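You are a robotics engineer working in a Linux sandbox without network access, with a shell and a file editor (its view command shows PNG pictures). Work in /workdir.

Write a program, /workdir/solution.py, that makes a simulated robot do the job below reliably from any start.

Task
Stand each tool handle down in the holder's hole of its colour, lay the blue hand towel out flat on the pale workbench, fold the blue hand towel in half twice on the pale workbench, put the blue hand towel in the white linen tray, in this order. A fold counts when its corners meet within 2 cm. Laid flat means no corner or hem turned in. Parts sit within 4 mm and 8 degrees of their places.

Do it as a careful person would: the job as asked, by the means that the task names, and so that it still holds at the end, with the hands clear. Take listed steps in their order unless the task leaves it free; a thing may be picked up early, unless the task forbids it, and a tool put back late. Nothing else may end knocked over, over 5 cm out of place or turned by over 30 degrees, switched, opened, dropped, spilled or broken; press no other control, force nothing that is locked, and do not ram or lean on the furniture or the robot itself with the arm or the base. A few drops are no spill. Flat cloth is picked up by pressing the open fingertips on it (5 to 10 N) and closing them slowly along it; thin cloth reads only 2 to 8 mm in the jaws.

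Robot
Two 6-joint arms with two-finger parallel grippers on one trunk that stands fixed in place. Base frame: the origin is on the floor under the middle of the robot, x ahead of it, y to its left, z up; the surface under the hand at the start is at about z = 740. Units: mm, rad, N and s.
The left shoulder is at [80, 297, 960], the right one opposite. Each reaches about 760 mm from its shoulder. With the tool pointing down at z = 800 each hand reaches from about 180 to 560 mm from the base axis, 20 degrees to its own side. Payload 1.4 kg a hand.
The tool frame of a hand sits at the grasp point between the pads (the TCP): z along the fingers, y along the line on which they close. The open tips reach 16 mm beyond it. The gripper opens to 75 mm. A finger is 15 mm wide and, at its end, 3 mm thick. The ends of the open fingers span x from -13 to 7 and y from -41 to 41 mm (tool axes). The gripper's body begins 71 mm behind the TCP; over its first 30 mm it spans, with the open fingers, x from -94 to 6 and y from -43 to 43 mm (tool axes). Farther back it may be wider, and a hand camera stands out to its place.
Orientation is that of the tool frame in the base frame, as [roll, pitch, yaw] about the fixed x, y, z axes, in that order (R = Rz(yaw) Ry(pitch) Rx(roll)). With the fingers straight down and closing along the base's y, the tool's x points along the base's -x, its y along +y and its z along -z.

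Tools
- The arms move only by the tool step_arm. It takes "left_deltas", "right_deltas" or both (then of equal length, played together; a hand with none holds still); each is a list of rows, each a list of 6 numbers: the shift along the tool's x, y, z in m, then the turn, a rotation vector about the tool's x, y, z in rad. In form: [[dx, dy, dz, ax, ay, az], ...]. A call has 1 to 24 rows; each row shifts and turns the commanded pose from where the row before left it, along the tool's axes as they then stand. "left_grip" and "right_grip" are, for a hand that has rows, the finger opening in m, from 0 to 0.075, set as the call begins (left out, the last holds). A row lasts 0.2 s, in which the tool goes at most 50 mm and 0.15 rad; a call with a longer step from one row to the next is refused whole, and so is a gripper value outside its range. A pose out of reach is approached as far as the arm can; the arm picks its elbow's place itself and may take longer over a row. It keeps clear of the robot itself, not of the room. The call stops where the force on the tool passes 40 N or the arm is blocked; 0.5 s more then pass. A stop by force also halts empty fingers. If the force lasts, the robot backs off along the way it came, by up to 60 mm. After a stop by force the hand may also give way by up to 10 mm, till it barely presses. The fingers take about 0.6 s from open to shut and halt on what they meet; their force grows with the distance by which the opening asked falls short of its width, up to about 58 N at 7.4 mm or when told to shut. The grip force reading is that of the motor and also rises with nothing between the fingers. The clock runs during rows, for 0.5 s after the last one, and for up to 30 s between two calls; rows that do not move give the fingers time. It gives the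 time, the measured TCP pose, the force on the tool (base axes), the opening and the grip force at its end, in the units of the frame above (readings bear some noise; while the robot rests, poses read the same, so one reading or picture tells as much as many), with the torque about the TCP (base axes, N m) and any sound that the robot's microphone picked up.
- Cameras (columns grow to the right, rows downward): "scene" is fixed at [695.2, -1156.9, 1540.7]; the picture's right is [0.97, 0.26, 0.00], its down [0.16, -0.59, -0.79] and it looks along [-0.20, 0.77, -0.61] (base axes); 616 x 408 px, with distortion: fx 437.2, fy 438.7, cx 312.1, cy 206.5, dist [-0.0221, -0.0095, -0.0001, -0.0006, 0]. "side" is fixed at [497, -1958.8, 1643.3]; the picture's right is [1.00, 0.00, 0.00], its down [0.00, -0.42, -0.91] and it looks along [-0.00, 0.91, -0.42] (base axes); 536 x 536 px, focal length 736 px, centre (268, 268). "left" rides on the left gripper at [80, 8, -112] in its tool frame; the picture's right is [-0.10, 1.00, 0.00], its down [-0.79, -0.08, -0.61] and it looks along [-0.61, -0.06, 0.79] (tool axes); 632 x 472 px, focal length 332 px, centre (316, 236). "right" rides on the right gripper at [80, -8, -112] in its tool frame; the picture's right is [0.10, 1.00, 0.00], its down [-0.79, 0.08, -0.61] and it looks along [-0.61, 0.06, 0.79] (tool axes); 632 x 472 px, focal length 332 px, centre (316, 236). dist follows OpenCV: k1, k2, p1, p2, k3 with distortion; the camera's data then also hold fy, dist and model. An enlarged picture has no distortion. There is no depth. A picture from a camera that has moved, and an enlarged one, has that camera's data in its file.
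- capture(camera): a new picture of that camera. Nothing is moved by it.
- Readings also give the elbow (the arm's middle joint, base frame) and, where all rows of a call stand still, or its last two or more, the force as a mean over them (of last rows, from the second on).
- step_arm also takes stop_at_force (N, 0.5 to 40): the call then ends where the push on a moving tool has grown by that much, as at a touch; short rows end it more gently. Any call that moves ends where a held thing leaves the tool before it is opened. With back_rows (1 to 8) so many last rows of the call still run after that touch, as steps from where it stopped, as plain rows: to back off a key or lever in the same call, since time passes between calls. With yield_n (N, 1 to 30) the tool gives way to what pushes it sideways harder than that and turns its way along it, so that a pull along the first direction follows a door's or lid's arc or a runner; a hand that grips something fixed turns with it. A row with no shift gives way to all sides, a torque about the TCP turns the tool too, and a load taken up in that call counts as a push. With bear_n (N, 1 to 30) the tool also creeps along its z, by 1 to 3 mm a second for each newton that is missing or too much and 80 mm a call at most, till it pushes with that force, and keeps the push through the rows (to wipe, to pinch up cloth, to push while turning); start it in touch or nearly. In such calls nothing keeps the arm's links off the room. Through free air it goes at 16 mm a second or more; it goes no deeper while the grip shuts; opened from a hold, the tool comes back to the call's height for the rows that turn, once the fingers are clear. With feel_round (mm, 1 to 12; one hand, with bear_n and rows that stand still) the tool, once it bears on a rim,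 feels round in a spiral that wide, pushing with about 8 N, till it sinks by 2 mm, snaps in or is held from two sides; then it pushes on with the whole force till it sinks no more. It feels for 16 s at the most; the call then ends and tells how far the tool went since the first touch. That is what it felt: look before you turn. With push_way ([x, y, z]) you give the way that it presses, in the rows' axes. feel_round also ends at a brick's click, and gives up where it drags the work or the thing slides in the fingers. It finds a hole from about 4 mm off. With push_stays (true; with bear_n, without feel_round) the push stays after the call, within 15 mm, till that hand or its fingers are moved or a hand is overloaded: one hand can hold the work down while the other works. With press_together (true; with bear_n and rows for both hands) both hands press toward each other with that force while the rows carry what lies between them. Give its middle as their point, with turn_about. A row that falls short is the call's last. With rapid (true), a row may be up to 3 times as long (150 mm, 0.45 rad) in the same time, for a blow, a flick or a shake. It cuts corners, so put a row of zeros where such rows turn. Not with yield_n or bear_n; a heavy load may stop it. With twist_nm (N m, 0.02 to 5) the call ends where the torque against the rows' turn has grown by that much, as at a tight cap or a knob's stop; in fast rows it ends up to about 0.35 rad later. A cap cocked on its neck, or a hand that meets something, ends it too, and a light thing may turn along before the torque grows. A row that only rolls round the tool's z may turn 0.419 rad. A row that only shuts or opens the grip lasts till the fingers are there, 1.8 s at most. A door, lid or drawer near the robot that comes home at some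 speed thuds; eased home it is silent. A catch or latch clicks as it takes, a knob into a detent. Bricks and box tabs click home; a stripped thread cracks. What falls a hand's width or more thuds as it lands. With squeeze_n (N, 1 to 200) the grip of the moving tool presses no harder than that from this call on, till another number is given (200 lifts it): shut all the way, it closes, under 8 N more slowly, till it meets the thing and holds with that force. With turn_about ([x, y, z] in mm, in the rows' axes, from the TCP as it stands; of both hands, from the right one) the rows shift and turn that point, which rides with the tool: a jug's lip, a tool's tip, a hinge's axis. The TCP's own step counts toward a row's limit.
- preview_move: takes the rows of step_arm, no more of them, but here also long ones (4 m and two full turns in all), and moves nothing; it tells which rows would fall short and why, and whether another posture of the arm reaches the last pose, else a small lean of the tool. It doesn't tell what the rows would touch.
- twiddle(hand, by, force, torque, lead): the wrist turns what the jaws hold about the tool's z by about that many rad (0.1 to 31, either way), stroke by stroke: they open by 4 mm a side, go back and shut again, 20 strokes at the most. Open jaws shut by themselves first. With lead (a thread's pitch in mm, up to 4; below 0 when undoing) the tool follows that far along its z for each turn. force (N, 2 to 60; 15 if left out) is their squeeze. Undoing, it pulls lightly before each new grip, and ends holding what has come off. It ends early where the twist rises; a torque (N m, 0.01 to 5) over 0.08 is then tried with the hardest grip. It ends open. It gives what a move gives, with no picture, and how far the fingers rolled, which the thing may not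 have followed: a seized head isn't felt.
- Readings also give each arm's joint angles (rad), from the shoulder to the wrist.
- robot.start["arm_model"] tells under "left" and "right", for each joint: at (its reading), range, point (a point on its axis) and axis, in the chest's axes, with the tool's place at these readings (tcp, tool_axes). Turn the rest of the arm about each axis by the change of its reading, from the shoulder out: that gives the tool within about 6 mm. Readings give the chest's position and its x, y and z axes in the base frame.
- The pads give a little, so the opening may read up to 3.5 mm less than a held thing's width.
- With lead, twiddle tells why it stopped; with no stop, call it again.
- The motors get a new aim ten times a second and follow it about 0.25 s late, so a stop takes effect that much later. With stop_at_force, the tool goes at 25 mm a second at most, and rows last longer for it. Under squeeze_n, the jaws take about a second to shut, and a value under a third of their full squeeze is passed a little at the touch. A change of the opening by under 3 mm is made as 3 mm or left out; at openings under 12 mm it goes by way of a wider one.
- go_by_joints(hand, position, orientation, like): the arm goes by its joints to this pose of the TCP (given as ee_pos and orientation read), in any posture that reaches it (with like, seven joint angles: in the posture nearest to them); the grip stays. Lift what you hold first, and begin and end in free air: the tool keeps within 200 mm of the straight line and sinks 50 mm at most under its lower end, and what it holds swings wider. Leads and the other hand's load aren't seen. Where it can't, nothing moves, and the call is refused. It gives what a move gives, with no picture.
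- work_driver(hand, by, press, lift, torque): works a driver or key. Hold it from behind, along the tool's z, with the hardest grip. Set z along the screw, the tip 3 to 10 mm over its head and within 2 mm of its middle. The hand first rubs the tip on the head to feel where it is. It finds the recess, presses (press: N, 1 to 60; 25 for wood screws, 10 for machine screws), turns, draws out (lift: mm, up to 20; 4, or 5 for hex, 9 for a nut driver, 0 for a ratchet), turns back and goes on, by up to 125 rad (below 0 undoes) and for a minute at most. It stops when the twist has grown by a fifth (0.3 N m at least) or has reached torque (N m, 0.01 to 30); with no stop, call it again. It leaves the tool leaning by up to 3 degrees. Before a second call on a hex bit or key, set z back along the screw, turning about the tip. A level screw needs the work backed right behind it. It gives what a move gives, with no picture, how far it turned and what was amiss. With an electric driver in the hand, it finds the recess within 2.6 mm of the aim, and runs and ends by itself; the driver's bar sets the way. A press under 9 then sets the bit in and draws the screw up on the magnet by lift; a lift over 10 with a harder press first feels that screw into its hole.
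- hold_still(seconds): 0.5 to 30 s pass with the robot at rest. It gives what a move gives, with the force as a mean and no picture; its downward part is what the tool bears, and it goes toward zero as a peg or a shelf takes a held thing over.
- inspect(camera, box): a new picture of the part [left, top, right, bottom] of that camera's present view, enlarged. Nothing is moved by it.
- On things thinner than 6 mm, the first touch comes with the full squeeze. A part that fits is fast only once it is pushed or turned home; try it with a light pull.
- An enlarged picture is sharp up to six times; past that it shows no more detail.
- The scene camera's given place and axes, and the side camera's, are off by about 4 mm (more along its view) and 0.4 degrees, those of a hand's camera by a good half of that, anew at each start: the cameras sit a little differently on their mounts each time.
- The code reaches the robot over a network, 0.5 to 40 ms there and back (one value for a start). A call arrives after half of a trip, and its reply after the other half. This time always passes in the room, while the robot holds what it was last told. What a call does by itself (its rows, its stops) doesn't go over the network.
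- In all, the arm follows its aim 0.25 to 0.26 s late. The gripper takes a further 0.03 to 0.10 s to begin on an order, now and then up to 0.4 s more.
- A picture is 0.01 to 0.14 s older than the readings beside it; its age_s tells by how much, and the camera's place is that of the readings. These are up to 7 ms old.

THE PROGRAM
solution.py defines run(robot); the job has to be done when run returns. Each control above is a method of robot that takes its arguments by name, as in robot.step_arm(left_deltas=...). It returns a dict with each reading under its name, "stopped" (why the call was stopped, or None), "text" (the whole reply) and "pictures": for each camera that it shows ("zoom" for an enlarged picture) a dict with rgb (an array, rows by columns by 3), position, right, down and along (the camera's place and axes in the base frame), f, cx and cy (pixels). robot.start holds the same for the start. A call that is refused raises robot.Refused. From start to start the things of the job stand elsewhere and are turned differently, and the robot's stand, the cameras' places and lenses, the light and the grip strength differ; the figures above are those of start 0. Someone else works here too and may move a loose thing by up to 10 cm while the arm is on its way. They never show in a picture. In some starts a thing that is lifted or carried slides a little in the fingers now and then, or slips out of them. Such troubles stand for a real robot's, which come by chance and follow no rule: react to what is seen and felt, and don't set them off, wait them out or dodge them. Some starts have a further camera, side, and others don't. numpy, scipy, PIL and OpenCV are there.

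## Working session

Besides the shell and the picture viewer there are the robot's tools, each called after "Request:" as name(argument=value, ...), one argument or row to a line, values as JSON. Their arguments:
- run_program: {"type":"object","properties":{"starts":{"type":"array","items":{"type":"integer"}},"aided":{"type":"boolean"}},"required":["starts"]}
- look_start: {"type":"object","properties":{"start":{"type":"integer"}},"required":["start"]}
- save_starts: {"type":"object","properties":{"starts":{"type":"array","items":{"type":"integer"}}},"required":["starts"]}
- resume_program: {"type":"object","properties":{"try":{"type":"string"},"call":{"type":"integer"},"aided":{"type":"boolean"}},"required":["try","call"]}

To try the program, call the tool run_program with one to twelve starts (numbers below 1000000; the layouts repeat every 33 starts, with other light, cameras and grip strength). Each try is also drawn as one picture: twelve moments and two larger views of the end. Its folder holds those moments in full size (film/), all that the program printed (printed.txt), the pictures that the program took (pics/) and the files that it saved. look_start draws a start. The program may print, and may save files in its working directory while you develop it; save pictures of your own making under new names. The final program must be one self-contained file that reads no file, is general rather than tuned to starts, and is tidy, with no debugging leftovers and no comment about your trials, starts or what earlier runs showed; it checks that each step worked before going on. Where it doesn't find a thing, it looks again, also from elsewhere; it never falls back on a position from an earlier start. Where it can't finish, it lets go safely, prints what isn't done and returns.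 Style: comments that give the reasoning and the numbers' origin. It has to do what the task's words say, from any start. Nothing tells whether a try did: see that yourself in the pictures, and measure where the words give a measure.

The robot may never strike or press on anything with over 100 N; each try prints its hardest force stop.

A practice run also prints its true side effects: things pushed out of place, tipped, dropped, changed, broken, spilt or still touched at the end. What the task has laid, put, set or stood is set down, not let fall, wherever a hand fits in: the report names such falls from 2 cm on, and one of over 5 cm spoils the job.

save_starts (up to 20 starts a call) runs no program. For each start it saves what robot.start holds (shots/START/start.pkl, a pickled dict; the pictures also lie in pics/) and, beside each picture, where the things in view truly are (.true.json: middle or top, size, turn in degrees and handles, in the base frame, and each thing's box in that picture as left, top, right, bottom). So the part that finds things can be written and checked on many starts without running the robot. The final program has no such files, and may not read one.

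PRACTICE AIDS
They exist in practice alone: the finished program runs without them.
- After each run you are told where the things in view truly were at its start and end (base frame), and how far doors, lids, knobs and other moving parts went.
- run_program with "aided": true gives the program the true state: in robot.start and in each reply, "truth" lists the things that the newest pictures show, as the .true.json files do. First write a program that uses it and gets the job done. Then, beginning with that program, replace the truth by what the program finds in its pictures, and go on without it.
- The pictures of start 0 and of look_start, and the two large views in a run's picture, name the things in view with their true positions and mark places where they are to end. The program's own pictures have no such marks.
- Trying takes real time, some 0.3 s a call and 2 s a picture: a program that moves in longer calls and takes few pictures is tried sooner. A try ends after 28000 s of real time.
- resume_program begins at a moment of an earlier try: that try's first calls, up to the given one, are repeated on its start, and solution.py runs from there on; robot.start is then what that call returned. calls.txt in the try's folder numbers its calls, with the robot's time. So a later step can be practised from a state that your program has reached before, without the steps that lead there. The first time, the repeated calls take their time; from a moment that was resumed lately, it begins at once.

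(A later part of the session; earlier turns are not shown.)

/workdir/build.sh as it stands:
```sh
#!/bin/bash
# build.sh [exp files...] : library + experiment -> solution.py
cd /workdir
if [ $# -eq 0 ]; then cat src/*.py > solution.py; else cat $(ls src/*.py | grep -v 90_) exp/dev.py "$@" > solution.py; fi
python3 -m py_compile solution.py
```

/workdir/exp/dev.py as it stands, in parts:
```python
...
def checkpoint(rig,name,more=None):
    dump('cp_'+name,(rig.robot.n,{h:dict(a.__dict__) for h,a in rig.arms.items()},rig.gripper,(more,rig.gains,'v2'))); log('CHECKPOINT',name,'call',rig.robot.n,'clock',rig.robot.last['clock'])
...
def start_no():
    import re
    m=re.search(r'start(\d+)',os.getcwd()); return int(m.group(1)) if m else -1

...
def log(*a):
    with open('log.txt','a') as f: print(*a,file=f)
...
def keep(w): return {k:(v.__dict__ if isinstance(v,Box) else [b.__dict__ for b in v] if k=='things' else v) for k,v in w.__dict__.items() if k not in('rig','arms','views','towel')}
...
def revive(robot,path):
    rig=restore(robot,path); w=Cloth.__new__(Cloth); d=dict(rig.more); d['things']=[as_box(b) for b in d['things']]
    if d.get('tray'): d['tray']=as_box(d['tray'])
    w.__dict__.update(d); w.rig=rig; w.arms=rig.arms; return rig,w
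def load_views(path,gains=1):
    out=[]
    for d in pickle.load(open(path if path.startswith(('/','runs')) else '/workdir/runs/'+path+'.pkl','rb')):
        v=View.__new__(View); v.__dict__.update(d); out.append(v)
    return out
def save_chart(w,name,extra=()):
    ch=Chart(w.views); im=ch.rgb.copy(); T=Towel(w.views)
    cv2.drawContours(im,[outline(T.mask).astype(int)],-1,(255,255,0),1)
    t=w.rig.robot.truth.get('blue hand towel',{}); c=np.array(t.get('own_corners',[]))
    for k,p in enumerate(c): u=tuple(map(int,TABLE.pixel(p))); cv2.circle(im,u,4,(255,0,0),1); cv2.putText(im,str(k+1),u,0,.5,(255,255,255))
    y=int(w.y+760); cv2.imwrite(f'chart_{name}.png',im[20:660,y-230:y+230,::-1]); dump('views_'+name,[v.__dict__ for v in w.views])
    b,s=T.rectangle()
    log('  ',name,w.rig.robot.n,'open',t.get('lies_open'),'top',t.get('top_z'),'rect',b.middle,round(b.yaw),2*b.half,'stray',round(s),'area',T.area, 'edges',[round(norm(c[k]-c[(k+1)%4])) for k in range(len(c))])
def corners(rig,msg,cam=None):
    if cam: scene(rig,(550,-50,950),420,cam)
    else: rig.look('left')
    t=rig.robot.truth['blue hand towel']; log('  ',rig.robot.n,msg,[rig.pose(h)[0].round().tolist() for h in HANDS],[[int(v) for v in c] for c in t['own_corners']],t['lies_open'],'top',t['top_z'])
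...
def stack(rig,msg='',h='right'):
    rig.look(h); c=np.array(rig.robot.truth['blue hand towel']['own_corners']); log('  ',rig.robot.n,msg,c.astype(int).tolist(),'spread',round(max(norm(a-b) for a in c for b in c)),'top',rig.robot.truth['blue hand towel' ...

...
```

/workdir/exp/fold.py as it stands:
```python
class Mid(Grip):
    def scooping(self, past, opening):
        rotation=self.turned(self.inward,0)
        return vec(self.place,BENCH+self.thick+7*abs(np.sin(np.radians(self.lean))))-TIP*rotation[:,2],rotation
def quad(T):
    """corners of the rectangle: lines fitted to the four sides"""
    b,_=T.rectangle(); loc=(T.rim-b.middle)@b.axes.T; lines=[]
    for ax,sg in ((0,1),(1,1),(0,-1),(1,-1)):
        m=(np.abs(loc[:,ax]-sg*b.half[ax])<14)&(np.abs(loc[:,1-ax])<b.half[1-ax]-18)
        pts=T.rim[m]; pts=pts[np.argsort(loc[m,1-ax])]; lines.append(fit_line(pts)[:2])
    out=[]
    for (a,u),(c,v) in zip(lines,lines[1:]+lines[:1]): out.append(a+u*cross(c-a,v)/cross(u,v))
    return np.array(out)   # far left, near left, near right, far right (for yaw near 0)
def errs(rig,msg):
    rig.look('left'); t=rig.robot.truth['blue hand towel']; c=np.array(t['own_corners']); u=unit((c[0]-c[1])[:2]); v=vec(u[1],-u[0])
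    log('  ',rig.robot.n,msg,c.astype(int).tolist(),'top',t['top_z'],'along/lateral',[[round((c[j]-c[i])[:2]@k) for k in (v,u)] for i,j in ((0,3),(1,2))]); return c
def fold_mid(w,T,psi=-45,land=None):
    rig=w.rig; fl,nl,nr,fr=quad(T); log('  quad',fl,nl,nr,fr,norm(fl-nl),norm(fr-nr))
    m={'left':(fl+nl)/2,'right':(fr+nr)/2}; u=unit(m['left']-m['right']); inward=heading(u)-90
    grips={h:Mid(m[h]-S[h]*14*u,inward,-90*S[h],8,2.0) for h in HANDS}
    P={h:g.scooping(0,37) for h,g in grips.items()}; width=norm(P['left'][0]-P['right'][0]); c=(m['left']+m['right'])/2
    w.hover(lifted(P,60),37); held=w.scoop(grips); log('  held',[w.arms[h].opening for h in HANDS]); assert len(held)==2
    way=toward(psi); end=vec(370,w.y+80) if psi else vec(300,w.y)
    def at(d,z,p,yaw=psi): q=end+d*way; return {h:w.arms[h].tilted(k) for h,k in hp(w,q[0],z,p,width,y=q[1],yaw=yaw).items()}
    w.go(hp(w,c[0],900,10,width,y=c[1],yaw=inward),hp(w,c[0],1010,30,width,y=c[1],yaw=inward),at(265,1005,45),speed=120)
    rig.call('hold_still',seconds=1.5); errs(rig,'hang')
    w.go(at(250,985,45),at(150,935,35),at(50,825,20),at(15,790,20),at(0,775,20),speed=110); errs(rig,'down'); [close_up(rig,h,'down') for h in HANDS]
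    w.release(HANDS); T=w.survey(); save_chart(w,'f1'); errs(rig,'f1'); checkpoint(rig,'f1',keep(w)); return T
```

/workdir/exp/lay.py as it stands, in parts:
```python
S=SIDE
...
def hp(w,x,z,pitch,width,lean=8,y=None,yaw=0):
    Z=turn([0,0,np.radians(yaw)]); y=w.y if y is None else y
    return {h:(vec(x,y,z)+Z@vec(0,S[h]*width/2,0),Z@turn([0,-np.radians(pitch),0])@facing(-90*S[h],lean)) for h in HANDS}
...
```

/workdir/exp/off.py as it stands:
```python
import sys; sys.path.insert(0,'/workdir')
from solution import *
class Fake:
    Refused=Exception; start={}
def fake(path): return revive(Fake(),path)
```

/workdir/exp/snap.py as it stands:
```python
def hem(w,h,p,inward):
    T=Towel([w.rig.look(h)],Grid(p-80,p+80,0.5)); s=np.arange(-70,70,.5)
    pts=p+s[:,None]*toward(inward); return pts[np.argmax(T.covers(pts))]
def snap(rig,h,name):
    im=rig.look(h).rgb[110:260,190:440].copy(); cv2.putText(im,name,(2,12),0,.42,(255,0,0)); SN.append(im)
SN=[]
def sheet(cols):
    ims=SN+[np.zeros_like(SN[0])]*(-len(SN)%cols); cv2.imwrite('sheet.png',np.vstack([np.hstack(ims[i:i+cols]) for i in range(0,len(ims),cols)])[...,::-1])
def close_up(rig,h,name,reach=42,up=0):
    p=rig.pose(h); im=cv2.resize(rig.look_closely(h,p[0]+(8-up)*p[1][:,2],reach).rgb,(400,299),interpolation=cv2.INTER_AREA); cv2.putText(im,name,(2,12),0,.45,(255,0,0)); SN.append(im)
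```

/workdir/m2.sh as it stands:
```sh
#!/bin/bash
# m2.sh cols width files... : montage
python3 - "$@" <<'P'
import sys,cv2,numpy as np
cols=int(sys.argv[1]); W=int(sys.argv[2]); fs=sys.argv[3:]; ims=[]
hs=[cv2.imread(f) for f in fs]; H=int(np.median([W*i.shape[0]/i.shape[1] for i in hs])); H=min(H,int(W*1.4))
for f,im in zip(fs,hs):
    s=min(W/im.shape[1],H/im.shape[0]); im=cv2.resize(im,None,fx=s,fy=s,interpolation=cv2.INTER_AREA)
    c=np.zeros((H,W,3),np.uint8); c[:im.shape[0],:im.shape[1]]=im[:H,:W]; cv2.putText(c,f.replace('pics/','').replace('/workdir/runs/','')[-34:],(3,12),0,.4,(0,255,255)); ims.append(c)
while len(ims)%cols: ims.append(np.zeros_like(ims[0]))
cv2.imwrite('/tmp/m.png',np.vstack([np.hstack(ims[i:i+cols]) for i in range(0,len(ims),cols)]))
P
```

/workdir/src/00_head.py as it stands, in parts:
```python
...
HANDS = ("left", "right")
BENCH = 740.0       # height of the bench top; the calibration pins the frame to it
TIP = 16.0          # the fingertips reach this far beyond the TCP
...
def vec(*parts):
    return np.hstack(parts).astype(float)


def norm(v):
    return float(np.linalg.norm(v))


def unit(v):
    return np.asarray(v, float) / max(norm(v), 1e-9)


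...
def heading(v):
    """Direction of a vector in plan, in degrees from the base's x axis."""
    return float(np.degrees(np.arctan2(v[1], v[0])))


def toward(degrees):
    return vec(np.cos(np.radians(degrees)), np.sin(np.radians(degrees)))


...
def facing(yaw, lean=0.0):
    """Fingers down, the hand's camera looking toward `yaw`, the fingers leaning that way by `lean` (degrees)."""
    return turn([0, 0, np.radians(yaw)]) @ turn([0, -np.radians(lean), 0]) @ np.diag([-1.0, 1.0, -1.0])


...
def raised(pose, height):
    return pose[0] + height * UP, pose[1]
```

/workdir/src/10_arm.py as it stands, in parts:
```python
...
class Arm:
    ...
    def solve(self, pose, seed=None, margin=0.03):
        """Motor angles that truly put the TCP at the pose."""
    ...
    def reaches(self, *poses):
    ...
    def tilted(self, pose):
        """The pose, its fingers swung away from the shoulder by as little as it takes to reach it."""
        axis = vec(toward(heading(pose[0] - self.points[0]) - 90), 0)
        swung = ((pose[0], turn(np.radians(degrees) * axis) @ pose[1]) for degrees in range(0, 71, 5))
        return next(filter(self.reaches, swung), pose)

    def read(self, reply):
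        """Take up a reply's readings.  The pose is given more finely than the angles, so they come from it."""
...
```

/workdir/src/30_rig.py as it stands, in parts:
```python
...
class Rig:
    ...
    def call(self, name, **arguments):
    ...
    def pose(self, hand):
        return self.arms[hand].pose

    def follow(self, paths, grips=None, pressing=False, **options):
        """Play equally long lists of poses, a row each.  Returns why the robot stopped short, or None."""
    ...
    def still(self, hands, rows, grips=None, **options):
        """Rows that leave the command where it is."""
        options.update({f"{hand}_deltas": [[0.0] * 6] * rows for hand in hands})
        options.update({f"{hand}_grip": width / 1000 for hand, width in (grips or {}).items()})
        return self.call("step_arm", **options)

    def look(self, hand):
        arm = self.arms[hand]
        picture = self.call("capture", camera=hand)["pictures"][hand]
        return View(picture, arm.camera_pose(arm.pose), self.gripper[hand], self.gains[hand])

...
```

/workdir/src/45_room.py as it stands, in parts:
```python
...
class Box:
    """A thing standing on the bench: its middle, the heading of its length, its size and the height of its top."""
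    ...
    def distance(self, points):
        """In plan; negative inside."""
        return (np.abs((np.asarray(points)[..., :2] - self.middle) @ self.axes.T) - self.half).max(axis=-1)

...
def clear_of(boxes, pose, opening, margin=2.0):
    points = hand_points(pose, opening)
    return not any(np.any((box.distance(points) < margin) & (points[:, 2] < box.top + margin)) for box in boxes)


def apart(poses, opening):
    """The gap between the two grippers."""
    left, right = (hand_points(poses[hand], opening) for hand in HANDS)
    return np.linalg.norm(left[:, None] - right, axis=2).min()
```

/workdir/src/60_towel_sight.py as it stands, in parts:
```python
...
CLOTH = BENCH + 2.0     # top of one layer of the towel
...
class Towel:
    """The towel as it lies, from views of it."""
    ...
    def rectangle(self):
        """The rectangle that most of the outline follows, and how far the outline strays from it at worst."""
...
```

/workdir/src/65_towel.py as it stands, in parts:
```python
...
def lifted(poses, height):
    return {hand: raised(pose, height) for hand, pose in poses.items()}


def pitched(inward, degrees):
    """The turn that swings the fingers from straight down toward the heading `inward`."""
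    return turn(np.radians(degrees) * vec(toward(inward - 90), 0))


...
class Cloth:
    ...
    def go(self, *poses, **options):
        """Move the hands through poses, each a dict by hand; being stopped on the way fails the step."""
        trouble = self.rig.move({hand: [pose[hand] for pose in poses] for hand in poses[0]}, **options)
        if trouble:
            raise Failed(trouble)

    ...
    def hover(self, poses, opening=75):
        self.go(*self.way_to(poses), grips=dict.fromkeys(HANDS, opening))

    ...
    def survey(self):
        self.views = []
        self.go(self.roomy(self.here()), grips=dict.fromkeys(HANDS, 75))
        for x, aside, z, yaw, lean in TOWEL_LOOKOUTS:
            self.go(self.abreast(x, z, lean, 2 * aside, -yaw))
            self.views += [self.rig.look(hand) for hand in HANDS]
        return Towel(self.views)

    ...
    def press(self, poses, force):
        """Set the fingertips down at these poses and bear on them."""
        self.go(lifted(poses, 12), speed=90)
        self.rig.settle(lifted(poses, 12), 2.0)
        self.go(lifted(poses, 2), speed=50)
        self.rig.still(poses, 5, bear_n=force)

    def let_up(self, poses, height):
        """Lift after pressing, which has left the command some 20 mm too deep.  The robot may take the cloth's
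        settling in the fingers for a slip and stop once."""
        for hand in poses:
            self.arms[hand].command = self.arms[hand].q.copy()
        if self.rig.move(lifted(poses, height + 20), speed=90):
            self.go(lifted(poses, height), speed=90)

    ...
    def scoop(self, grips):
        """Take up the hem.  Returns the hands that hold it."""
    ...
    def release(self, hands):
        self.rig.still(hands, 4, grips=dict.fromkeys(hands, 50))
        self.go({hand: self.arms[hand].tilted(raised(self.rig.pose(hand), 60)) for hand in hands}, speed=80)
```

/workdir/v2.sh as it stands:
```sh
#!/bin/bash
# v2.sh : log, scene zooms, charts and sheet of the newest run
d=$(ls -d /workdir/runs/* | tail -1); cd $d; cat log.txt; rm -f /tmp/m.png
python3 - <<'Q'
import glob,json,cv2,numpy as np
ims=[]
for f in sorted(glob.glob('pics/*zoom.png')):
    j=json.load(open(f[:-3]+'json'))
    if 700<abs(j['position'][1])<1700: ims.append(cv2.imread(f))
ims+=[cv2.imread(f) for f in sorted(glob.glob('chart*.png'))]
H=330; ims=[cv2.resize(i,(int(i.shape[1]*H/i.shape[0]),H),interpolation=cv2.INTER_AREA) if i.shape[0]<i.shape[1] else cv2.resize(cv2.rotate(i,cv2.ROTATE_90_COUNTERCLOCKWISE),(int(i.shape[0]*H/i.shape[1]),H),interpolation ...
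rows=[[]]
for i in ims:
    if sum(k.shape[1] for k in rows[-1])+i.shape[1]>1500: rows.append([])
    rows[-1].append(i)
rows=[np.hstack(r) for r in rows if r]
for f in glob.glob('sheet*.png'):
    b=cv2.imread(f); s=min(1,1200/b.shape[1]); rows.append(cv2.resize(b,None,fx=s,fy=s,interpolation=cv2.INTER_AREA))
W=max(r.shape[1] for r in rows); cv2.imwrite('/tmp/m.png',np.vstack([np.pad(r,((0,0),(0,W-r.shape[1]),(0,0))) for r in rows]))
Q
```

Request:
resume_program(
  try="078_start199",
  call=97,
  aided=true,
)

```text
start 199: the program ran to its end; ended at 164 s after 33 calls; force stops 0; side effects: none; picture: runs/082_start199/film.png
truly, at the start (base frame, mm): clay tool holder middle [512.0, 290.0, 771.0], turned -90.0 degrees; red round brush middle [252.0, 295.0, 767.0], turned 135.0 degrees; blue flat brush middle [297.0, 296.0, 767.0], turned 135.0 degrees; green loop tool middle [342.0, 293.0, 767.0], turned 134.0 degrees; yellow ball tool middle [387.0, 295.0, 767.0], turned 139.0 degrees; black paddle tool middle [432.0, 294.0, 767.0], turned 137.0 degrees; blue hand towel middle [371.0, -108.0, 757.0], its own corners [[438.0, -85.0, 741.0], [466.0, -171.0, 789.0], [339.0, -223.0, 741.0], [176.0, -31.0, 734.0]], 35% lying open; pale workbench top [532.0, -100.0, 740.0], turned -90.0 degrees; kit tray top [396.0, -505.0, 744.0], turned -87.0 degrees; tool rest middle [342.0, 324.0, 757.0], turned -90.0 degrees; tool board middle [387.0, 290.0, 744.0], turned -90.0 degrees
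truly, at the end (base frame, mm): clay tool holder middle [512.0, 290.0, 771.0], turned -90.0 degrees; red round brush middle [252.0, 295.0, 767.0], turned 135.0 degrees; blue flat brush middle [297.0, 296.0, 767.0], turned 135.0 degrees; green loop tool middle [342.0, 293.0, 767.0], turned 134.0 degrees; yellow ball tool middle [387.0, 295.0, 767.0], turned 139.0 degrees; black paddle tool middle [432.0, 294.0, 767.0], turned 137.0 degrees; blue hand towel middle [420.0, -9.0, 742.0], its own corners [[530.0, 141.0, 749.0], [536.0, -150.0, 751.0], [536.0, -153.0, 750.0], [528.0, 143.0, 748.0]], 50% lying open; pale workbench top [532.0, -100.0, 740.0], turned -90.0 degrees; kit tray top [396.0, -505.0, 744.0], turned -87.0 degrees; tool board middle [387.0, 290.0, 744.0], turned -90.0 degrees; tool rest middle [342.0, 324.0, 757.0], turned -90.0 degrees; white linen tray middle [396.0, -505.0, 755.0], turned -87.0 degrees
```

Request:
resume_program(
  try="079_start333",
  call=97,
  aided=true,
)

```text
start 333: the program ran to its end; ended at 159 s after 31 calls; force stops 0; side effects: none; picture: runs/083_start333/film.png
truly, at the start (base frame, mm): clay tool holder middle [512.0, 290.0, 771.0], turned -90.0 degrees; red round brush middle [252.0, 295.0, 767.0], turned 135.0 degrees; blue flat brush middle [297.0, 296.0, 767.0], turned 135.0 degrees; green loop tool middle [342.0, 293.0, 767.0], turned 134.0 degrees; yellow ball tool middle [387.0, 295.0, 767.0], turned 139.0 degrees; black paddle tool middle [432.0, 294.0, 767.0], turned 137.0 degrees; blue hand towel middle [371.0, -109.0, 757.0], its own corners [[438.0, -85.0, 741.0], [466.0, -171.0, 789.0], [339.0, -223.0, 741.0], [176.0, -31.0, 734.0]], 35% lying open; pale workbench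 top [532.0, -100.0, 740.0], turned -90.0 degrees; kit tray top [418.0, -390.0, 744.0], turned -84.0 degrees; tool rest middle [342.0, 324.0, 757.0], turned -90.0 degrees; tool board middle [387.0, 290.0, 744.0], turned -90.0 degrees
truly, at the end (base frame, mm): clay tool holder middle [512.0, 290.0, 771.0], turned -90.0 degrees; red round brush middle [252.0, 295.0, 767.0], turned 135.0 degrees; blue flat brush middle [297.0, 296.0, 767.0], turned 135.0 degrees; green loop tool middle [342.0, 293.0, 767.0], turned 134.0 degrees; yellow ball tool middle [387.0, 295.0, 767.0], turned 139.0 degrees; black paddle tool middle [432.0, 294.0, 767.0], turned 137.0 degrees; blue hand towel middle [419.0, -15.0, 742.0], its own corners [[532.0, 133.0, 745.0], [532.0, -158.0, 753.0], [529.0, -163.0, 750.0], [535.0, 134.0, 744.0]], 52% lying open; pale workbench top [532.0, -100.0, 740.0], turned -90.0 degrees; kit tray top [418.0, -390.0, 744.0], turned -84.0 degrees; tool board middle [387.0, 290.0, 744.0], turned -90.0 degrees; tool rest middle [342.0, 324.0, 757.0], turned -90.0 degrees; white linen tray middle [418.0, -390.0, 755.0], turned -84.0 degrees
```

Request:
resume_program(
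  try="079_start335",
  call=103,
  aided=true,
)

```text
start 335: the program ran to its end; ended at 170 s after 32 calls; force stops 0; side effects: none; picture: runs/084_start335/film.png
truly, at the start (base frame, mm): clay tool holder middle [512.0, 290.0, 771.0], turned -90.0 degrees; red round brush middle [252.0, 295.0, 767.0], turned 135.0 degrees; blue flat brush middle [297.0, 296.0, 767.0], turned 135.0 degrees; green loop tool middle [342.0, 293.0, 767.0], turned 134.0 degrees; yellow ball tool middle [387.0, 295.0, 767.0], turned 139.0 degrees; black paddle tool middle [432.0, 294.0, 767.0], turned 137.0 degrees; blue hand towel middle [371.0, -108.0, 757.0], its own corners [[438.0, -85.0, 741.0], [466.0, -171.0, 789.0], [339.0, -223.0, 741.0], [176.0, -31.0, 734.0]], 35% lying open; pale workbench top [532.0, -100.0, 740.0], turned -90.0 degrees; kit tray top [422.0, -388.0, 744.0], turned -82.0 degrees; tool rest middle [342.0, 324.0, 757.0], turned -90.0 degrees; tool board middle [387.0, 290.0, 744.0], turned -90.0 degrees; white linen tray middle [422.0, -388.0, 755.0], turned -82.0 degrees
truly, at the end (base frame, mm): clay tool holder middle [512.0, 290.0, 771.0], turned -90.0 degrees; red round brush middle [252.0, 295.0, 767.0], turned 135.0 degrees; blue flat brush middle [297.0, 296.0, 767.0], turned 135.0 degrees; green loop tool middle [342.0, 293.0, 767.0], turned 134.0 degrees; yellow ball tool middle [387.0, 295.0, 767.0], turned 139.0 degrees; black paddle tool middle [432.0, 294.0, 767.0], turned 137.0 degrees; blue hand towel middle [416.0, -18.0, 742.0], its own corners [[535.0, 122.0, 746.0], [516.0, -169.0, 749.0], [530.0, -166.0, 748.0], [533.0, 132.0, 747.0]], 50% lying open; pale workbench top [532.0, -100.0, 740.0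], turned -90.0 degrees; kit tray top [422.0, -388.0, 744.0], turned -82.0 degrees; tool board middle [387.0, 290.0, 744.0], turned -90.0 degrees; tool rest middle [342.0, 324.0, 757.0], turned -90.0 degrees; white linen tray middle [422.0, -388.0, 755.0], turned -82.0 degrees
```

```bash
cd /workdir && cat runs/08[234]*/log.txt; ./m2.sh 3 300 runs/08[234]*/chart_f1.png
```

```text
  quad [691.5 131.9] [234.3 133.5] [ 230.1 -157.9] [ 694.3 -154.3] 457.24671743224155 464.22713328310994
  held [2.1, 1.8]
   113 hang [[581, 134, 771], [599, -155, 768], [592, -161, 769], [582, 134, 767]] top 996.0 along/lateral [[1, 0], [-7, -6]]
   115 down [[530, 141, 749], [535, -150, 752], [536, -153, 750], [529, 144, 748]] top 767.0 along/lateral [[-1, 3], [1, -3]]
   f1 129 open 0.5 top 764.0 rect [416.8  -7.8] -88 [294.1 233.8] stray 11 area 68796.0 edges [291, 3, 296, 3]
   130 f1 [[530, 141, 749], [536, -150, 751], [536, -153, 750], [528, 143, 748]] top 764.0 along/lateral [[-2, 2], [0, -3]]
CHECKPOINT f1 call 130 clock 161.8
  quad [697.9 131.5] [226.6 125.6] [ 233.5 -165.8] [ 701.1 -158.2] 471.2805738451099 467.5839043979503
  held [2.2, 2.2]
   111 hang [[577, 132, 771], [605, -153, 773], [586, -162, 771], [580, 134, 765]] top 997.0 along/lateral [[3, 2], [-20, -7]]
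   113 down [[532, 133, 745], [532, -158, 753], [529, -163, 751], [534, 134, 744]] top 767.0 along/lateral [[2, 1], [-3, -5]]
   f1 127 open 0.52 top 753.0 rect [415.7 -21.2] 89 [297.5 236.6] stray 3 area 70897.0 edges [291, 7, 297, 3]
   128 f1 [[532, 133, 745], [532, -158, 753], [529, -163, 750], [535, 134, 744]] top 753.0 along/lateral [[3, 1], [-3, -5]]
CHECKPOINT f1 call 128 clock 157.3
  quad [695.8 128.6] [226.9 128.7] [ 228.2 -161.6] [ 695.9 -160.2] 468.8581720963144 467.7014723662532
  held [2.1, 2.1]
   118 hang [[568, 126, 771], [598, -157, 777], [568, -158, 761], [572, 139, 766]] top 995.0 along/lateral [[5, 13], [-30, 2]]
   120 down [[534, 122, 747], [516, -169, 749], [530, -166, 748], [532, 132, 747]] top 765.0 along/lateral [[-3, 10], [14, 4]]
   f1 134 open 0.5 top 756.0 rect [422.4 -20.6] 90 [295.7 234.4] stray 8 area 69994.0 edges [292, 14, 298, 10]
   135 f1 [[535, 122, 746], [516, -169, 749], [530, -166, 748], [533, 132, 747]] top 756.0 along/lateral [[-3, 10], [14, 4]]
CHECKPOINT f1 call 135 clock 168.1
```

View /tmp/m.png

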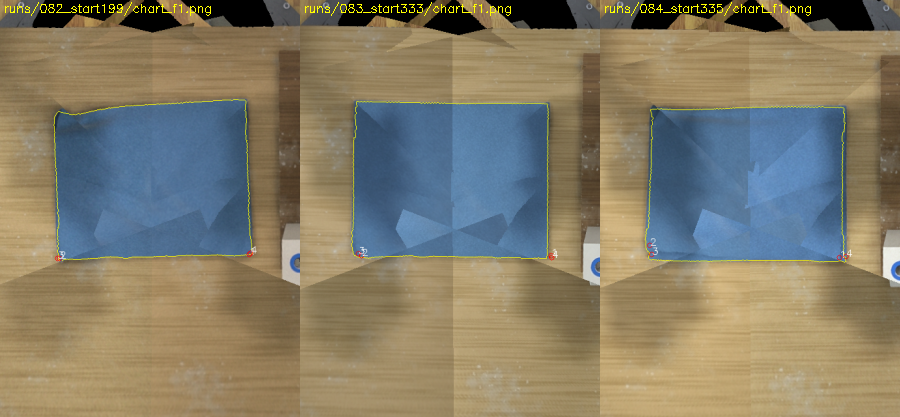

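```bash
cd /workdir && python3 - <<'E'
s=open('exp/fold.py').read()
s=s[:s.index("def fold_mid")].replace("b,_=T.rectangle(); loc","b,_=T.rectangle()\n    if abs(b.yaw)>45: b=Box(b.middle,b.yaw-90*np.sign(b.yaw),2*b.half[1],2*b.half[0],0)\n    loc")
s+='''
def fold_mid(w,T,name,insets=(14,14),thick=2.0,end=300,force=8):
    rig=w.rig; fl,nl,nr,fr=quad(T); log('  quad',fl,nl,nr,fr,norm(fl-nl),norm(fr-nr)); half=(norm(fl-nl)+norm(fr-nr))/4
    m={'left':(fl+nl)/2,'right':(fr+nr)/2}; u=unit(m['left']-m['right']); inward=heading(u)-90
    for lean in range(4,30,2):
        grips={h:Mid(m[h]-S[h]*i*u,inward,-90*S[h],lean,thick) for h,i in zip(HANDS,insets)}
        P={h:g.scooping(0,37) for h,g in grips.items()}
        if apart(P,37)>34: break
    width=norm(P['left'][0]-P['right'][0]); c=(m['left']+m['right'])/2; log('  lean',lean,'width',width)
    w.hover(lifted(P,60),37); held=w.scoop(grips); log('  held',[w.arms[h].opening for h in HANDS]); assert len(held)==2
    errs(rig,'pinched')
    def at(d,z,p): return {h:w.arms[h].tilted(k) for h,k in hp(w,end+d,BENCH+z,p,width,lean).items()}
    w.go(hp(w,c[0],BENCH+half*.7,10,width,lean,y=c[1],yaw=inward),hp(w,c[0],BENCH+half+36,25,width,lean,y=c[1],yaw=inward),at(half+30,half+30,40),speed=120)
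    rig.call('hold_still',seconds=1.5); errs(rig,'hang')
    w.go(at(half+15,half+10,40),at(half*.64,half*.83,35),at(half*.21,half*.36,20),at(15,50,20),at(0,35,20),speed=110); [close_up(rig,h,'down') for h in HANDS]
    w.release(HANDS); T=w.survey(); save_chart(w,name); errs(rig,name); checkpoint(rig,name,keep(w)); return T
def twist(w,T,h,to,degrees):
    rig=w.rig; b,_=T.rectangle(); radial=heading(b.middle-w.arms[h].points[0][:2])
    P=[]
    for k in np.linspace(0,1,19):
        R=facing(radial+degrees*(k-.5)); P.append((vec(b.middle+k*(to-b.middle),CLOTH+2)-TIP*R[:,2],R))
    w.hover({h:raised(P[0],50)},75); w.press({h:P[0]},5)
    rig.follow({h:P[1:]},pressing=True,bear_n=5); w.let_up({h:rig.pose(h)},50)
    T=w.survey(); save_chart(w,'tw'); errs(rig,'twisted'); checkpoint(rig,'tw',keep(w)); return T
'''
open('exp/fold.py','w').write(s)
E
cat > exp/t43.py <<'E'
def main(robot):
    n=start_no(); d=f'078_start{n}' if n==199 else f'079_start{n}'; rig,w=revive(robot,d+'/cp_flat')
    T=fold_mid(w,Towel(load_views(d+'/views_1')),'f1'); T=twist(w,T,'right',vec(420,w.y),90)
    T=fold_mid(w,T,'f2',(20,14),3.2,330); stack(rig); sheet(4)
E
./build.sh exp/snap.py exp/lay.py exp/fold.py exp/t43.py
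```

```text
(no output)
```

Request:
resume_program(
  try="079_start333",
  call=97,
  aided=true,
)

```text
start 333: the program ran to its end; ended at 237 s after 85 calls; force stops 0; side effects: none; picture: runs/085_start333/film.png
truly, at the start (base frame, mm): clay tool holder middle [512.0, 290.0, 771.0], turned -90.0 degrees; red round brush middle [252.0, 295.0, 767.0], turned 135.0 degrees; blue flat brush middle [297.0, 296.0, 767.0], turned 135.0 degrees; green loop tool middle [342.0, 293.0, 767.0], turned 134.0 degrees; yellow ball tool middle [387.0, 295.0, 767.0], turned 139.0 degrees; black paddle tool middle [432.0, 294.0, 767.0], turned 137.0 degrees; blue hand towel middle [371.0, -109.0, 757.0], its own corners [[438.0, -85.0, 741.0], [466.0, -171.0, 789.0], [339.0, -223.0, 741.0], [176.0, -31.0, 734.0]], 35% lying open; pale workbench top [532.0, -100.0, 740.0], turned -90.0 degrees; kit tray top [418.0, -390.0, 744.0], turned -84.0 degrees; tool rest middle [342.0, 324.0, 757.0], turned -90.0 degrees; tool board middle [387.0, 290.0, 744.0], turned -90.0 degrees
truly, at the end (base frame, mm): clay tool holder middle [512.0, 290.0, 771.0], turned -90.0 degrees; red round brush middle [252.0, 295.0, 767.0], turned 135.0 degrees; blue flat brush middle [297.0, 296.0, 767.0], turned 135.0 degrees; green loop tool middle [342.0, 293.0, 767.0], turned 134.0 degrees; yellow ball tool middle [387.0, 295.0, 767.0], turned 139.0 degrees; black paddle tool middle [432.0, 294.0, 767.0], turned 137.0 degrees; blue hand towel middle [411.0, -34.0, 754.0], its own corners [[470.0, 62.0, 742.0], [445.0, 101.0, 741.0], [533.0, -11.0, 753.0], [405.0, 35.0, 741.0]], 26% lying open; pale workbench top [532.0, -100.0, 740.0], turned -90.0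 degrees; kit tray top [418.0, -390.0, 744.0], turned -84.0 degrees; tool board middle [387.0, 290.0, 744.0], turned -90.0 degrees; tool rest middle [342.0, 324.0, 757.0], turned -90.0 degrees; white linen tray middle [418.0, -390.0, 755.0], turned -84.0 degrees
```

```bash
cd /workdir && ./v2.sh
```

```text
  quad [697.9 131.5] [226.6 125.6] [ 233.5 -165.8] [ 701.1 -158.2] 471.2805738451099 467.5839043979503
  lean 4 width 264.79996578188394
  held [2.2, 2.2]
   110 pinched [[658, 160, 741], [683, -131, 741], [254, -165, 741], [239, 132, 741]] top 781.0 along/lateral [[-420, 8], [-430, 3]]
   113 hang [[568, 143, 776], [602, -143, 770], [583, -159, 770], [575, 138, 765]] top 997.0 along/lateral [[6, -6], [-21, -14]]
   f1 128 open 0.51 top 755.0 rect [414.2 -14.4] 90 [299.3 236.7] stray 7 area 71338.0 edges [290, 12, 296, 15]
   129 f1 [[516, 145, 743], [529, -145, 753], [528, -157, 752], [527, 139, 752]] top 755.0 along/lateral [[11, -6], [-2, -12]]
CHECKPOINT f1 call 129 clock 159.2
   tw 148 open 0.41 top 778.0 rect [423.  -10.9] -37 [286.4 200. ] stray 22 area 55603.0 edges [264, 22, 283, 16]
   149 twisted [[369, 150, 742], [571, -20, 752], [581, -40, 752], [378, 157, 753]] top 778.0 along/lateral [[11, -2], [-9, -21]]
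CHECKPOINT tw call 149 clock 191.9
  quad [588.9 -24. ] [377.1 156.1] [241.   -6.4] [ 485.1 -171.5] 278.01244213894887 294.7092054008194
  lean 24 width 174.97106673735374
  held [1.9, 3.0]
   162 pinched [[360, 150, 743], [564, 15, 745], [584, -35, 751], [371, 157, 752]] top 795.0 along/lateral [[12, -5], [-31, -44]]
   165 hang [[475, 79, 754], [541, 95, 800], [536, -7, 753], [412, 32, 754]] top 909.0 along/lateral [[-31, 72], [-98, 29]]
   f2 180 open 0.26 top 787.0 rect [404.6 -28. ] 90 [218.  152.1] stray 54 area 35268.0 edges [46, 143, 137, 70]
   181 f2 [[470, 62, 742], [445, 101, 741], [533, -11, 753], [405, 35, 741]] top 787.0 along/lateral [[69, -12], [-14, 142]]
CHECKPOINT f2 call 181 clock 235.0
   182  [[470, 62, 742], [445, 101, 741], [533, -11, 753], [405, 35, 741]] spread 143 top 787.0
```

View /tmp/m.png

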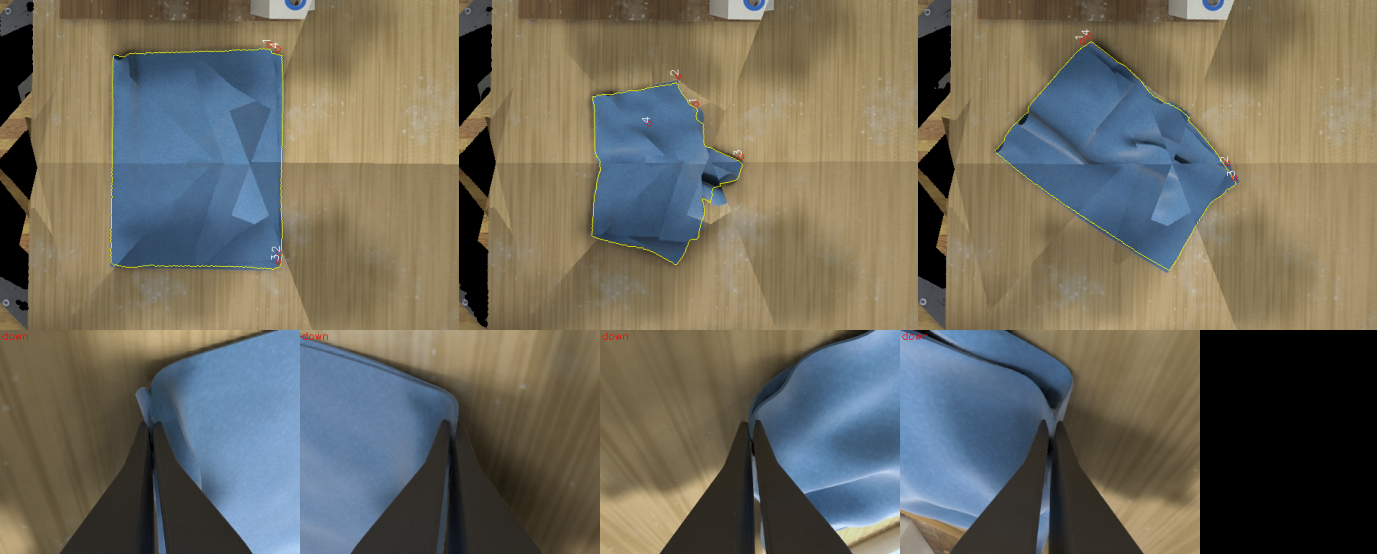

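```bash
cd /workdir && cat > exp/feas.py <<'E'
exec(open('/workdir/exp/off.py').read()); rig,w=fake('079_start335/cp_flat')
import json,glob
for a in w.arms.values(): a.errors=a.errors*0
L=[]
for n in range(33):
    th={t['name']:t for t in json.load(open(glob.glob(f'/workdir/shots/{n}/pics/*scene*.true.json')[0]))['things']}
    h=th['clay tool holder']; t=th['kit tray']; b=th['pale workbench']
    L.append((n,b['top'][0]-345,th['tool board']['centre'][1]-105,h['centre'][:2],t['top'][:2],t['yaw']+90))
def setup(l):
    n,w.edge,w.limit,h,t,yaw=l; w.y=w.limit-198; w.tray=Box(t,yaw,320,225,770)
    w.things=[Box(h,90,190,60,794)]+[Box((h[0],h[1]+k*35),0,24,24,914) for k in range(-2,3)]+[Box((w.edge+200,w.limit+105),0,330,210,749)]
if __name__=='__main__':
    for l in L: setup(l); print(l[0],l[1],l[2],l[3],'tray gap',round(w.limit-w.tray.corners()[:,1].max()),end=' | ')
    a=w.arms['left']; print(np.degrees(a.limits))
    for h in HANDS:
      for p in ((440,90),(500,-80),(300,0),(560,0)):
        print(h,p,[y for y in range(-180,180,5) if w.arms[h].reaches((vec(p[0],p[1]*S[h],760),facing(y,8)))!=w.arms[h].reaches((vec(p[0],p[1]*S[h],760),facing(y-5,8)))],round(heading(vec(p[0],p[1]*S[h])-w.arms[h].points[0][:2])))
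E
python3 exp/feas.py
```

```text
0 237.0 135.0 [562.0, 240.0] tray gap 416 | 1 187.0 185.0 [512.0, 290.0] tray gap 569 | 2 187.0 135.0 [512.0, 240.0] tray gap 443 | 3 187.0 185.0 [512.0, 290.0] tray gap 446 | 4 187.0 185.0 [512.0, 290.0] tray gap 536 | 5 187.0 185.0 [512.0, 290.0] tray gap 439 | 6 187.0 185.0 [512.0, 290.0] tray gap 591 | 7 187.0 235.0 [512.0, 340.0] tray gap 470 | 8 187.0 135.0 [512.0, 240.0] tray gap 562 | 9 237.0 135.0 [562.0, 240.0] tray gap 488 | 10 187.0 185.0 [512.0, 290.0] tray gap 575 | 11 187.0 235.0 [512.0, 340.0] tray gap 592 | 12 187.0 185.0 [512.0, 290.0] tray gap 457 | 13 187.0 185.0 [512.0, 290.0] tray gap 451 | 14 187.0 185.0 [512.0, 290.0] tray gap 523 | 15 237.0 135.0 [562.0, 240.0] tray gap 472 | 16 187.0 185.0 [512.0, 290.0] tray gap 594 | 17 187.0 185.0 [512.0, 290.0] tray gap 463 | 18 187.0 185.0 [512.0, 290.0] tray gap 537 | 19 187.0 185.0 [512.0, 290.0] tray gap 544 | 20 237.0 135.0 [562.0, 240.0] tray gap 474 | 21 187.0 185.0 [512.0, 290.0] tray gap 540 | 22 187.0 185.0 [512.0, 290.0] tray gap 484 | 23 187.0 185.0 [512.0, 290.0] tray gap 533 | 24 187.0 135.0 [512.0, 240.0] tray gap 533 | 25 187.0 185.0 [512.0, 290.0] tray gap 413 | 26 237.0 135.0 [562.0, 240.0] tray gap 532 | 27 187.0 185.0 [512.0, 290.0] tray gap 539 | 28 187.0 235.0 [512.0, 340.0] tray gap 552 | 29 187.0 185.0 [512.0, 290.0] tray gap 448 | 30 187.0 185.0 [512.0, 290.0] tray gap 503 | 31 187.0 185.0 [512.0, 290.0] tray gap 545 | 32 187.0 185.0 [512.0, 290.0] tray gap 503 | [[-148.  173.]
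 [ -88.  118.]
 [   2.  175.]
 [ -88.   88.]
 [   2.  178.]
 [-118.  118.]]
left (440, 90) [-140, 90] -29
left (500, -80) [] -41
left (300, 0) [-165, 70] -51
left (560, 0) [] -31
right (440, 90) [-85, 150] 29
right (500, -80) [] 41
right (300, 0) [-65, 170] 51
right (560, 0) [] 31
```

```bash
cd /workdir && cat > exp/feas2.py <<'E'
__name__='x'; exec(open('/workdir/exp/feas.py').read())
import time
BODY=Box((0,0),90,900,352,915)
def ok(h,pose,op):
    try: q=w.arms[h].solve(pose,vec(0.4,0.4,1.6,1.0,1.57,0.2),margin=0.13)
    except OutOfReach: return False
    return q[2]>0.6 and clear_of(w.things+[w.tray],pose,op,10) and clear_of([BODY],pose,op,0) and pose[0][0]>225
def best(c,z,psi,width,yaws,pitches,op,leans=(0,8,16,24,32,-8,-16)):
    opts={}
    for h in HANDS:
        p=vec(c+S[h]*width/2*toward(psi+90),z); opts[h]=[]
        for k,pitch in enumerate(pitches):
            for lean in leans:
                pose=p,pitched(psi,pitch)@facing(psi+yaws[h],lean)
                if ok(h,pose,op): opts[h].append((abs(lean)/8+k*2,pitch,lean,pose))
            if len(opts[h])>3: break
        if not opts[h]: return None
    for a,b in sorted(itertools.product(*opts.values()),key=lambda c:c[0][0]+c[1][0]):
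        if apart({'left':a[3],'right':b[3]},op)>30: return a[1:3],b[1:3]
FACE={'left':-90,'right':90}; RF={'left':-90,'right':-90}
def trial(C,psi,yaws,sgn):
    """sgn=+1: open side toward psi (laid moving back); -1: laid moving forward"""
    way=sgn*toward(psi); box=Box(C,psi,236,296,0); k=box.corners()
    if k[:,0].min()<w.edge+10 or k[:,1].max()>w.limit-10 or w.tray.distance(k).min()<10: return 'room'
    p2=psi-90*np.sign(psi)
    c=best(C,760,p2,205,FACE,(0,),37,(8,12,16,20,24))
    if not c: return 'pick'
    a=best(C-117*way,775,psi,262,yaws,[sgn*p for p in (20,0,-15,-30)],37)
    if not a: return 'end'
    b=best(C+140*way,990,psi,262,yaws,[sgn*p for p in (20,35,0,50,-20,-40)],0)
    if not b: return 'start'
    return a,b,c
for li in (0,2,25,7):
    setup(L[li]); print('layout',li,w.edge,w.limit)
    for yaws,psis in ((FACE,(-50,-40,40,50)),(RF,(60,75,90))):
      for psi in psis:
        for sgn in (1,-1):
            rows=[]
            for cy in range(int(w.limit)-160,int(w.limit)-300,-20):
                r=[trial(vec(cx,cy),psi,yaws,sgn) for cx in range(380,481,20)]
                rows.append(''.join('#' if isinstance(x,tuple) else x[0] for x in r))
            print('  ','FACE' if yaws is FACE else 'RF  ',psi,sgn,' '.join(rows))
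E
time python3 exp/feas2.py
```

```text
layout 0 237.0 135.0
   FACE -50 1 rrrrrr rrrrrr rrr#ss rrrppp rrrrpp rrrrrr rrrrrr
   FACE -50 -1 rrrrrr rrrrrr rrr#ee rrrppp rrrrpp rrrrrr rrrrrr
   FACE -40 1 rrrrrr rrrrrr rrrppp rrrppp rrrppp rrrrrr rrrrrr
   FACE -40 -1 rrrrrr rrrrrr rrrppp rrrppp rrrppp rrrrrr rrrrrr
   FACE 40 1 rrrrrr rrrrrr rrr#pp rrrppp rrrppp rrrrrp rrrrrr
   FACE 40 -1 rrrrrr rrrrrr rrr#pp rrrppp rrrppp rrrrrp rrrrrr
   FACE 50 1 rrrrrr rrrrrr rrreep rrrepp rrrppp rrrppp rrrrrr
   FACE 50 -1 rrrrrr rrrrrr rrrssp rrrspp rrrppp rrrppp rrrrrr
   RF   60 1 rrrrrr rrrrrr rrrpp# rrr##p rrr##p rrrepp rrrppp
   RF   60 -1 rrrrrr rrrrrr rrrpp# rrr##p rrr##p rrr#pp rrrppp
   RF   75 1 rrrrrr rrr#pp rrr#pp rrr### rrr### rrr### rrr###
   RF   75 -1 rrrrrr rrr#pp rrr#pp rrr### rrr### rrr### rrr###
   RF   90 1 r###ss r####s r####s r##### re#### reee## reeeee
   RF   90 -1 reeeee reeeee reeee# reeee# reeee# reeee# reee##
layout 2 187.0 135.0
   FACE -50 1 rrrrrr rrrrrr re##ss re#ppp rppppp rrrppp rrrrrr
   FACE -50 -1 rrrrrr rrrrrr rs##ee rs#ppp rppppp rrrppp rrrrrr
   FACE -40 1 rrrrrr rrrrrr rppppp rppppp rppppp rrrppp rrrrrr
   FACE -40 -1 rrrrrr rrrrrr rppppp rppppp rppppp rrrppp rrrrrr
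   FACE 40 1 rrrrrr rrrrrr r###pp r##ppp r#pppp rrrppp rrrrrr
   FACE 40 -1 rrrrrr rrrrrr rs##pp rssppp rspppp rrrppp rrrrrr
   FACE 50 1 rrrrrr rrrrrr reeeep reeepp reeppp repppp rrrrrr
   FACE 50 -1 rrrrrr rrrrrr rssssp rssspp rseppp repppp rrrrrr
   RF   60 1 rrrrrr rrrrrr rpp### r####p r####p ree#pp rrrppp
   RF   60 -1 rrrrrr rrrrrr rpp### rs###p rs###p rs##pp rrrppp
   RF   75 1 rrrrrr e#pppp e#pppp e###pp e##### ee#### eee###
   RF   75 -1 rrrrrr e#pppp e#pppp e###pp e##### e##### e#####
   RF   90 1 e###sp e####p e####p e####p ee#### eeee## eeee##
   RF   90 -1 eeeeep #eeeep eeeeep eeeeep eeeee# eeeee# eeee##
layout 25 187.0 185.0
   FACE -50 1 rrrrrr rrrrrr re###p re###e re###s rrrrpp rrrrrr
   FACE -50 -1 rrrrrr rrrrrr rs#ssp rs###e rs###e rrrrpp rrrrrr
   FACE -40 1 rrrrrr rrrrrr r#pppp rppppp rppppp rrpppp rrrrrp
   FACE -40 -1 rrrrrr rrrrrr rspppp rppppp rppppp rrpppp rrrrrp
   FACE 40 1 rrrrrr rrrrrr r###pp r####p re##pp rreppp rrrrpp
   FACE 40 -1 rrrrrr rrrrrr rs##pp rs###p rs##pp rrsppp rrrrpp
   FACE 50 1 rrrrrr rrrrrr re###e re#eee reeeep reeepp rreepp
   FACE 50 -1 rrrrrr rrrrrr rsssss rsssss rssssp rssspp rrsepp
   RF   60 1 rrrrrr rrrrrr rpp### r##### r##### r####p ree##p
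   RF   60 -1 rrrrrr rrrrrr rpp### rs#### rs#### rs###p rs###p
   RF   75 1 rrrrrr e#pppp e#pppp e###pp e##### e##### e#####
   RF   75 -1 rrrrrr s#pppp s#pppp s###pp e##### e##### e#####
   RF   90 1 e##esp e##esp e##esp e####p e####s e#ee## e#eeee
   RF   90 -1 eeeeep eeeeep eeeeep #eeeep eeeee# e#eee# eeeee#
layout 7 187.0 235.0
   FACE -50 1 rrrrrr rrrrrr reeepp re#eep re##ep re#### rrrrrr
   FACE -50 -1 rrrrrr rrrrrr rssspp rssssp rssssp rs##ss rrrrrr
   FACE -40 1 rrrrrr rrrrrr r##ppp r###pp r#pppp rppppp rrrrrr
   FACE -40 -1 rrrrrr rrrrrr rs#ppp rs##pp rspppp rppppp rrrrrr
   FACE 40 1 rrrrrr rrrrrr rppppp r#pppp r###pp r####p rrrrrr
   FACE 40 -1 rrrrrr rrrrrr rppppp rspppp rs##pp rs###p rrrrrr
   FACE 50 1 rrrrrr rrrrrr re##ss re###e re###e re#eee rrrrrr
   FACE 50 -1 rrrrrr rrrrrr rs##ee rs#sse rsssse rsssss rrrrrr
   RF   60 1 rrrrrr rrrrrr rpp#ss r####s r####s re#### reeeee
   RF   60 -1 rrrrrr rrrrrr rpp#ee rs###e rs###e rs#### rs####
   RF   75 1 rrrrrr e#pppp e#pppp e###pp e###ss e####s eee##s
   RF   75 -1 rrrrrr eepppp eepppp e#e#pp s#e##e s####e e#####
   RF   90 1 eseesp eseeep e#sesp e##esp e##ess e###ss e####s
   RF   90 -1 eeeeep eeeeep eeeeep eeeeep eeeeee eeeeee #eeeee
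real	4m39.014s
user	4m2.343s
sys	0m5.535s
```

```bash
cd /workdir && cat > exp/t44.py <<'E'
def tc(rig): rig.look('left'); return np.array(rig.robot.truth['blue hand towel']['own_corners'])[:,:2]
def main(robot):
    n=start_no(); d=f'078_start{n}' if n==199 else f'079_start{n}'; rig,w=revive(robot,d+'/cp_flat'); T=Towel(load_views(d+'/views_1'))
    fl,nl,nr,fr=quad(T); m={'left':(fl+nl)/2,'right':(fr+nr)/2}; u=unit(m['left']-m['right']); inward=heading(u)-90; v=toward(inward)
    for k,(dx,span,F,lean) in enumerate([(0,37,8,8),(-45,37,8,0),(-90,30,8,8),(30,30,8,0),(-127,37,14,8),(-67,37,14,0),(-22,37,4,0)]):
        grips={h:Mid(m[h]-S[h]*14*u+dx*v,inward,-90*S[h],lean,2.0) for h in HANDS}
        P={h:g.scooping(0,37) for h,g in grips.items()}
        (w.hover if k==0 else lambda p,o: w.go(p,grips=dict.fromkeys(HANDS,o)))(lifted(P,40),span)
        c0=tc(rig); w.press(P,F); out=[]
        for op in (span,.67*span,.35*span,0):
            if op!=span: rig.still(HANDS,3,grips=dict.fromkeys(HANDS,op),bear_n=F)
            c=(tc(rig)-c0)@v; p=[(rig.pose(h)[0]-P[h][0])[:2]@v for h in HANDS]
            tilt=[round(np.degrees(np.arcsin(rig.pose(h)[1][2,1])),1) for h in HANDS]
            out.append(f'{op:.0f}: L {-c[0]:.0f}/{c[3]:.0f} h{p[0]:.1f} t{tilt[0]} R {-c[1]:.0f}/{c[2]:.0f} h{p[1]:.1f} t{tilt[1]}')
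        log(dx,span,F,lean,[w.arms[h].opening for h in HANDS],'\n     '+'\n     '.join(out)); [close_up(rig,h,str(k),30) for h in HANDS]
        for op in (.35*span,.67*span,span+3): rig.still(HANDS,2,grips=dict.fromkeys(HANDS,op),bear_n=F)
        w.let_up(P,30)
    sheet(6)
E
./build.sh exp/snap.py exp/lay.py exp/fold.py exp/t44.py
```

```text
(no output)
```

Request:
resume_program(
  try="079_start335",
  call=103,
  aided=true,
)

```text
start 335: the program ran to its end; ended at 307 s after 150 calls; force stops 0; side effects: none; picture: runs/086_start335/film.png
truly, at the start (base frame, mm): clay tool holder middle [512.0, 290.0, 771.0], turned -90.0 degrees; red round brush middle [252.0, 295.0, 767.0], turned 135.0 degrees; blue flat brush middle [297.0, 296.0, 767.0], turned 135.0 degrees; green loop tool middle [342.0, 293.0, 767.0], turned 134.0 degrees; yellow ball tool middle [387.0, 295.0, 767.0], turned 139.0 degrees; black paddle tool middle [432.0, 294.0, 767.0], turned 137.0 degrees; blue hand towel middle [371.0, -108.0, 757.0], its own corners [[438.0, -85.0, 741.0], [466.0, -171.0, 789.0], [339.0, -223.0, 741.0], [176.0, -31.0, 734.0]], 35% lying open; pale workbench top [532.0, -100.0, 740.0], turned -90.0 degrees; kit tray top [422.0, -388.0, 744.0], turned -82.0 degrees; tool rest middle [342.0, 324.0, 757.0], turned -90.0 degrees; tool board middle [387.0, 290.0, 744.0], turned -90.0 degrees; white linen tray middle [422.0, -388.0, 755.0], turned -82.0 degrees
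truly, at the end (base frame, mm): clay tool holder middle [512.0, 290.0, 771.0], turned -90.0 degrees; red round brush middle [252.0, 295.0, 767.0], turned 135.0 degrees; blue flat brush middle [297.0, 296.0, 767.0], turned 135.0 degrees; green loop tool middle [342.0, 293.0, 767.0], turned 134.0 degrees; yellow ball tool middle [387.0, 295.0, 767.0], turned 139.0 degrees; black paddle tool middle [432.0, 294.0, 767.0], turned 137.0 degrees; blue hand towel middle [446.0, -12.0, 743.0], its own corners [[648.0, 134.0, 741.0], [639.0, -157.0, 741.0], [261.0, -166.0, 745.0], [265.0, 131.0, 741.0]], 82% lying open; pale workbench top [532.0, -100.0, 740.0], turned -90.0 degrees; kit tray top [422.0, -388.0, 744.0], turned -82.0 degrees; tool board middle [387.0, 290.0, 744.0], turned -90.0 degrees; tool rest middle [342.0, 324.0, 757.0], turned -90.0 degrees; white linen tray middle [422.0, -388.0, 755.0], turned -82.0 degrees; shirt board middle [641.0, -400.0, 504.0], turned -90.0 degrees
```

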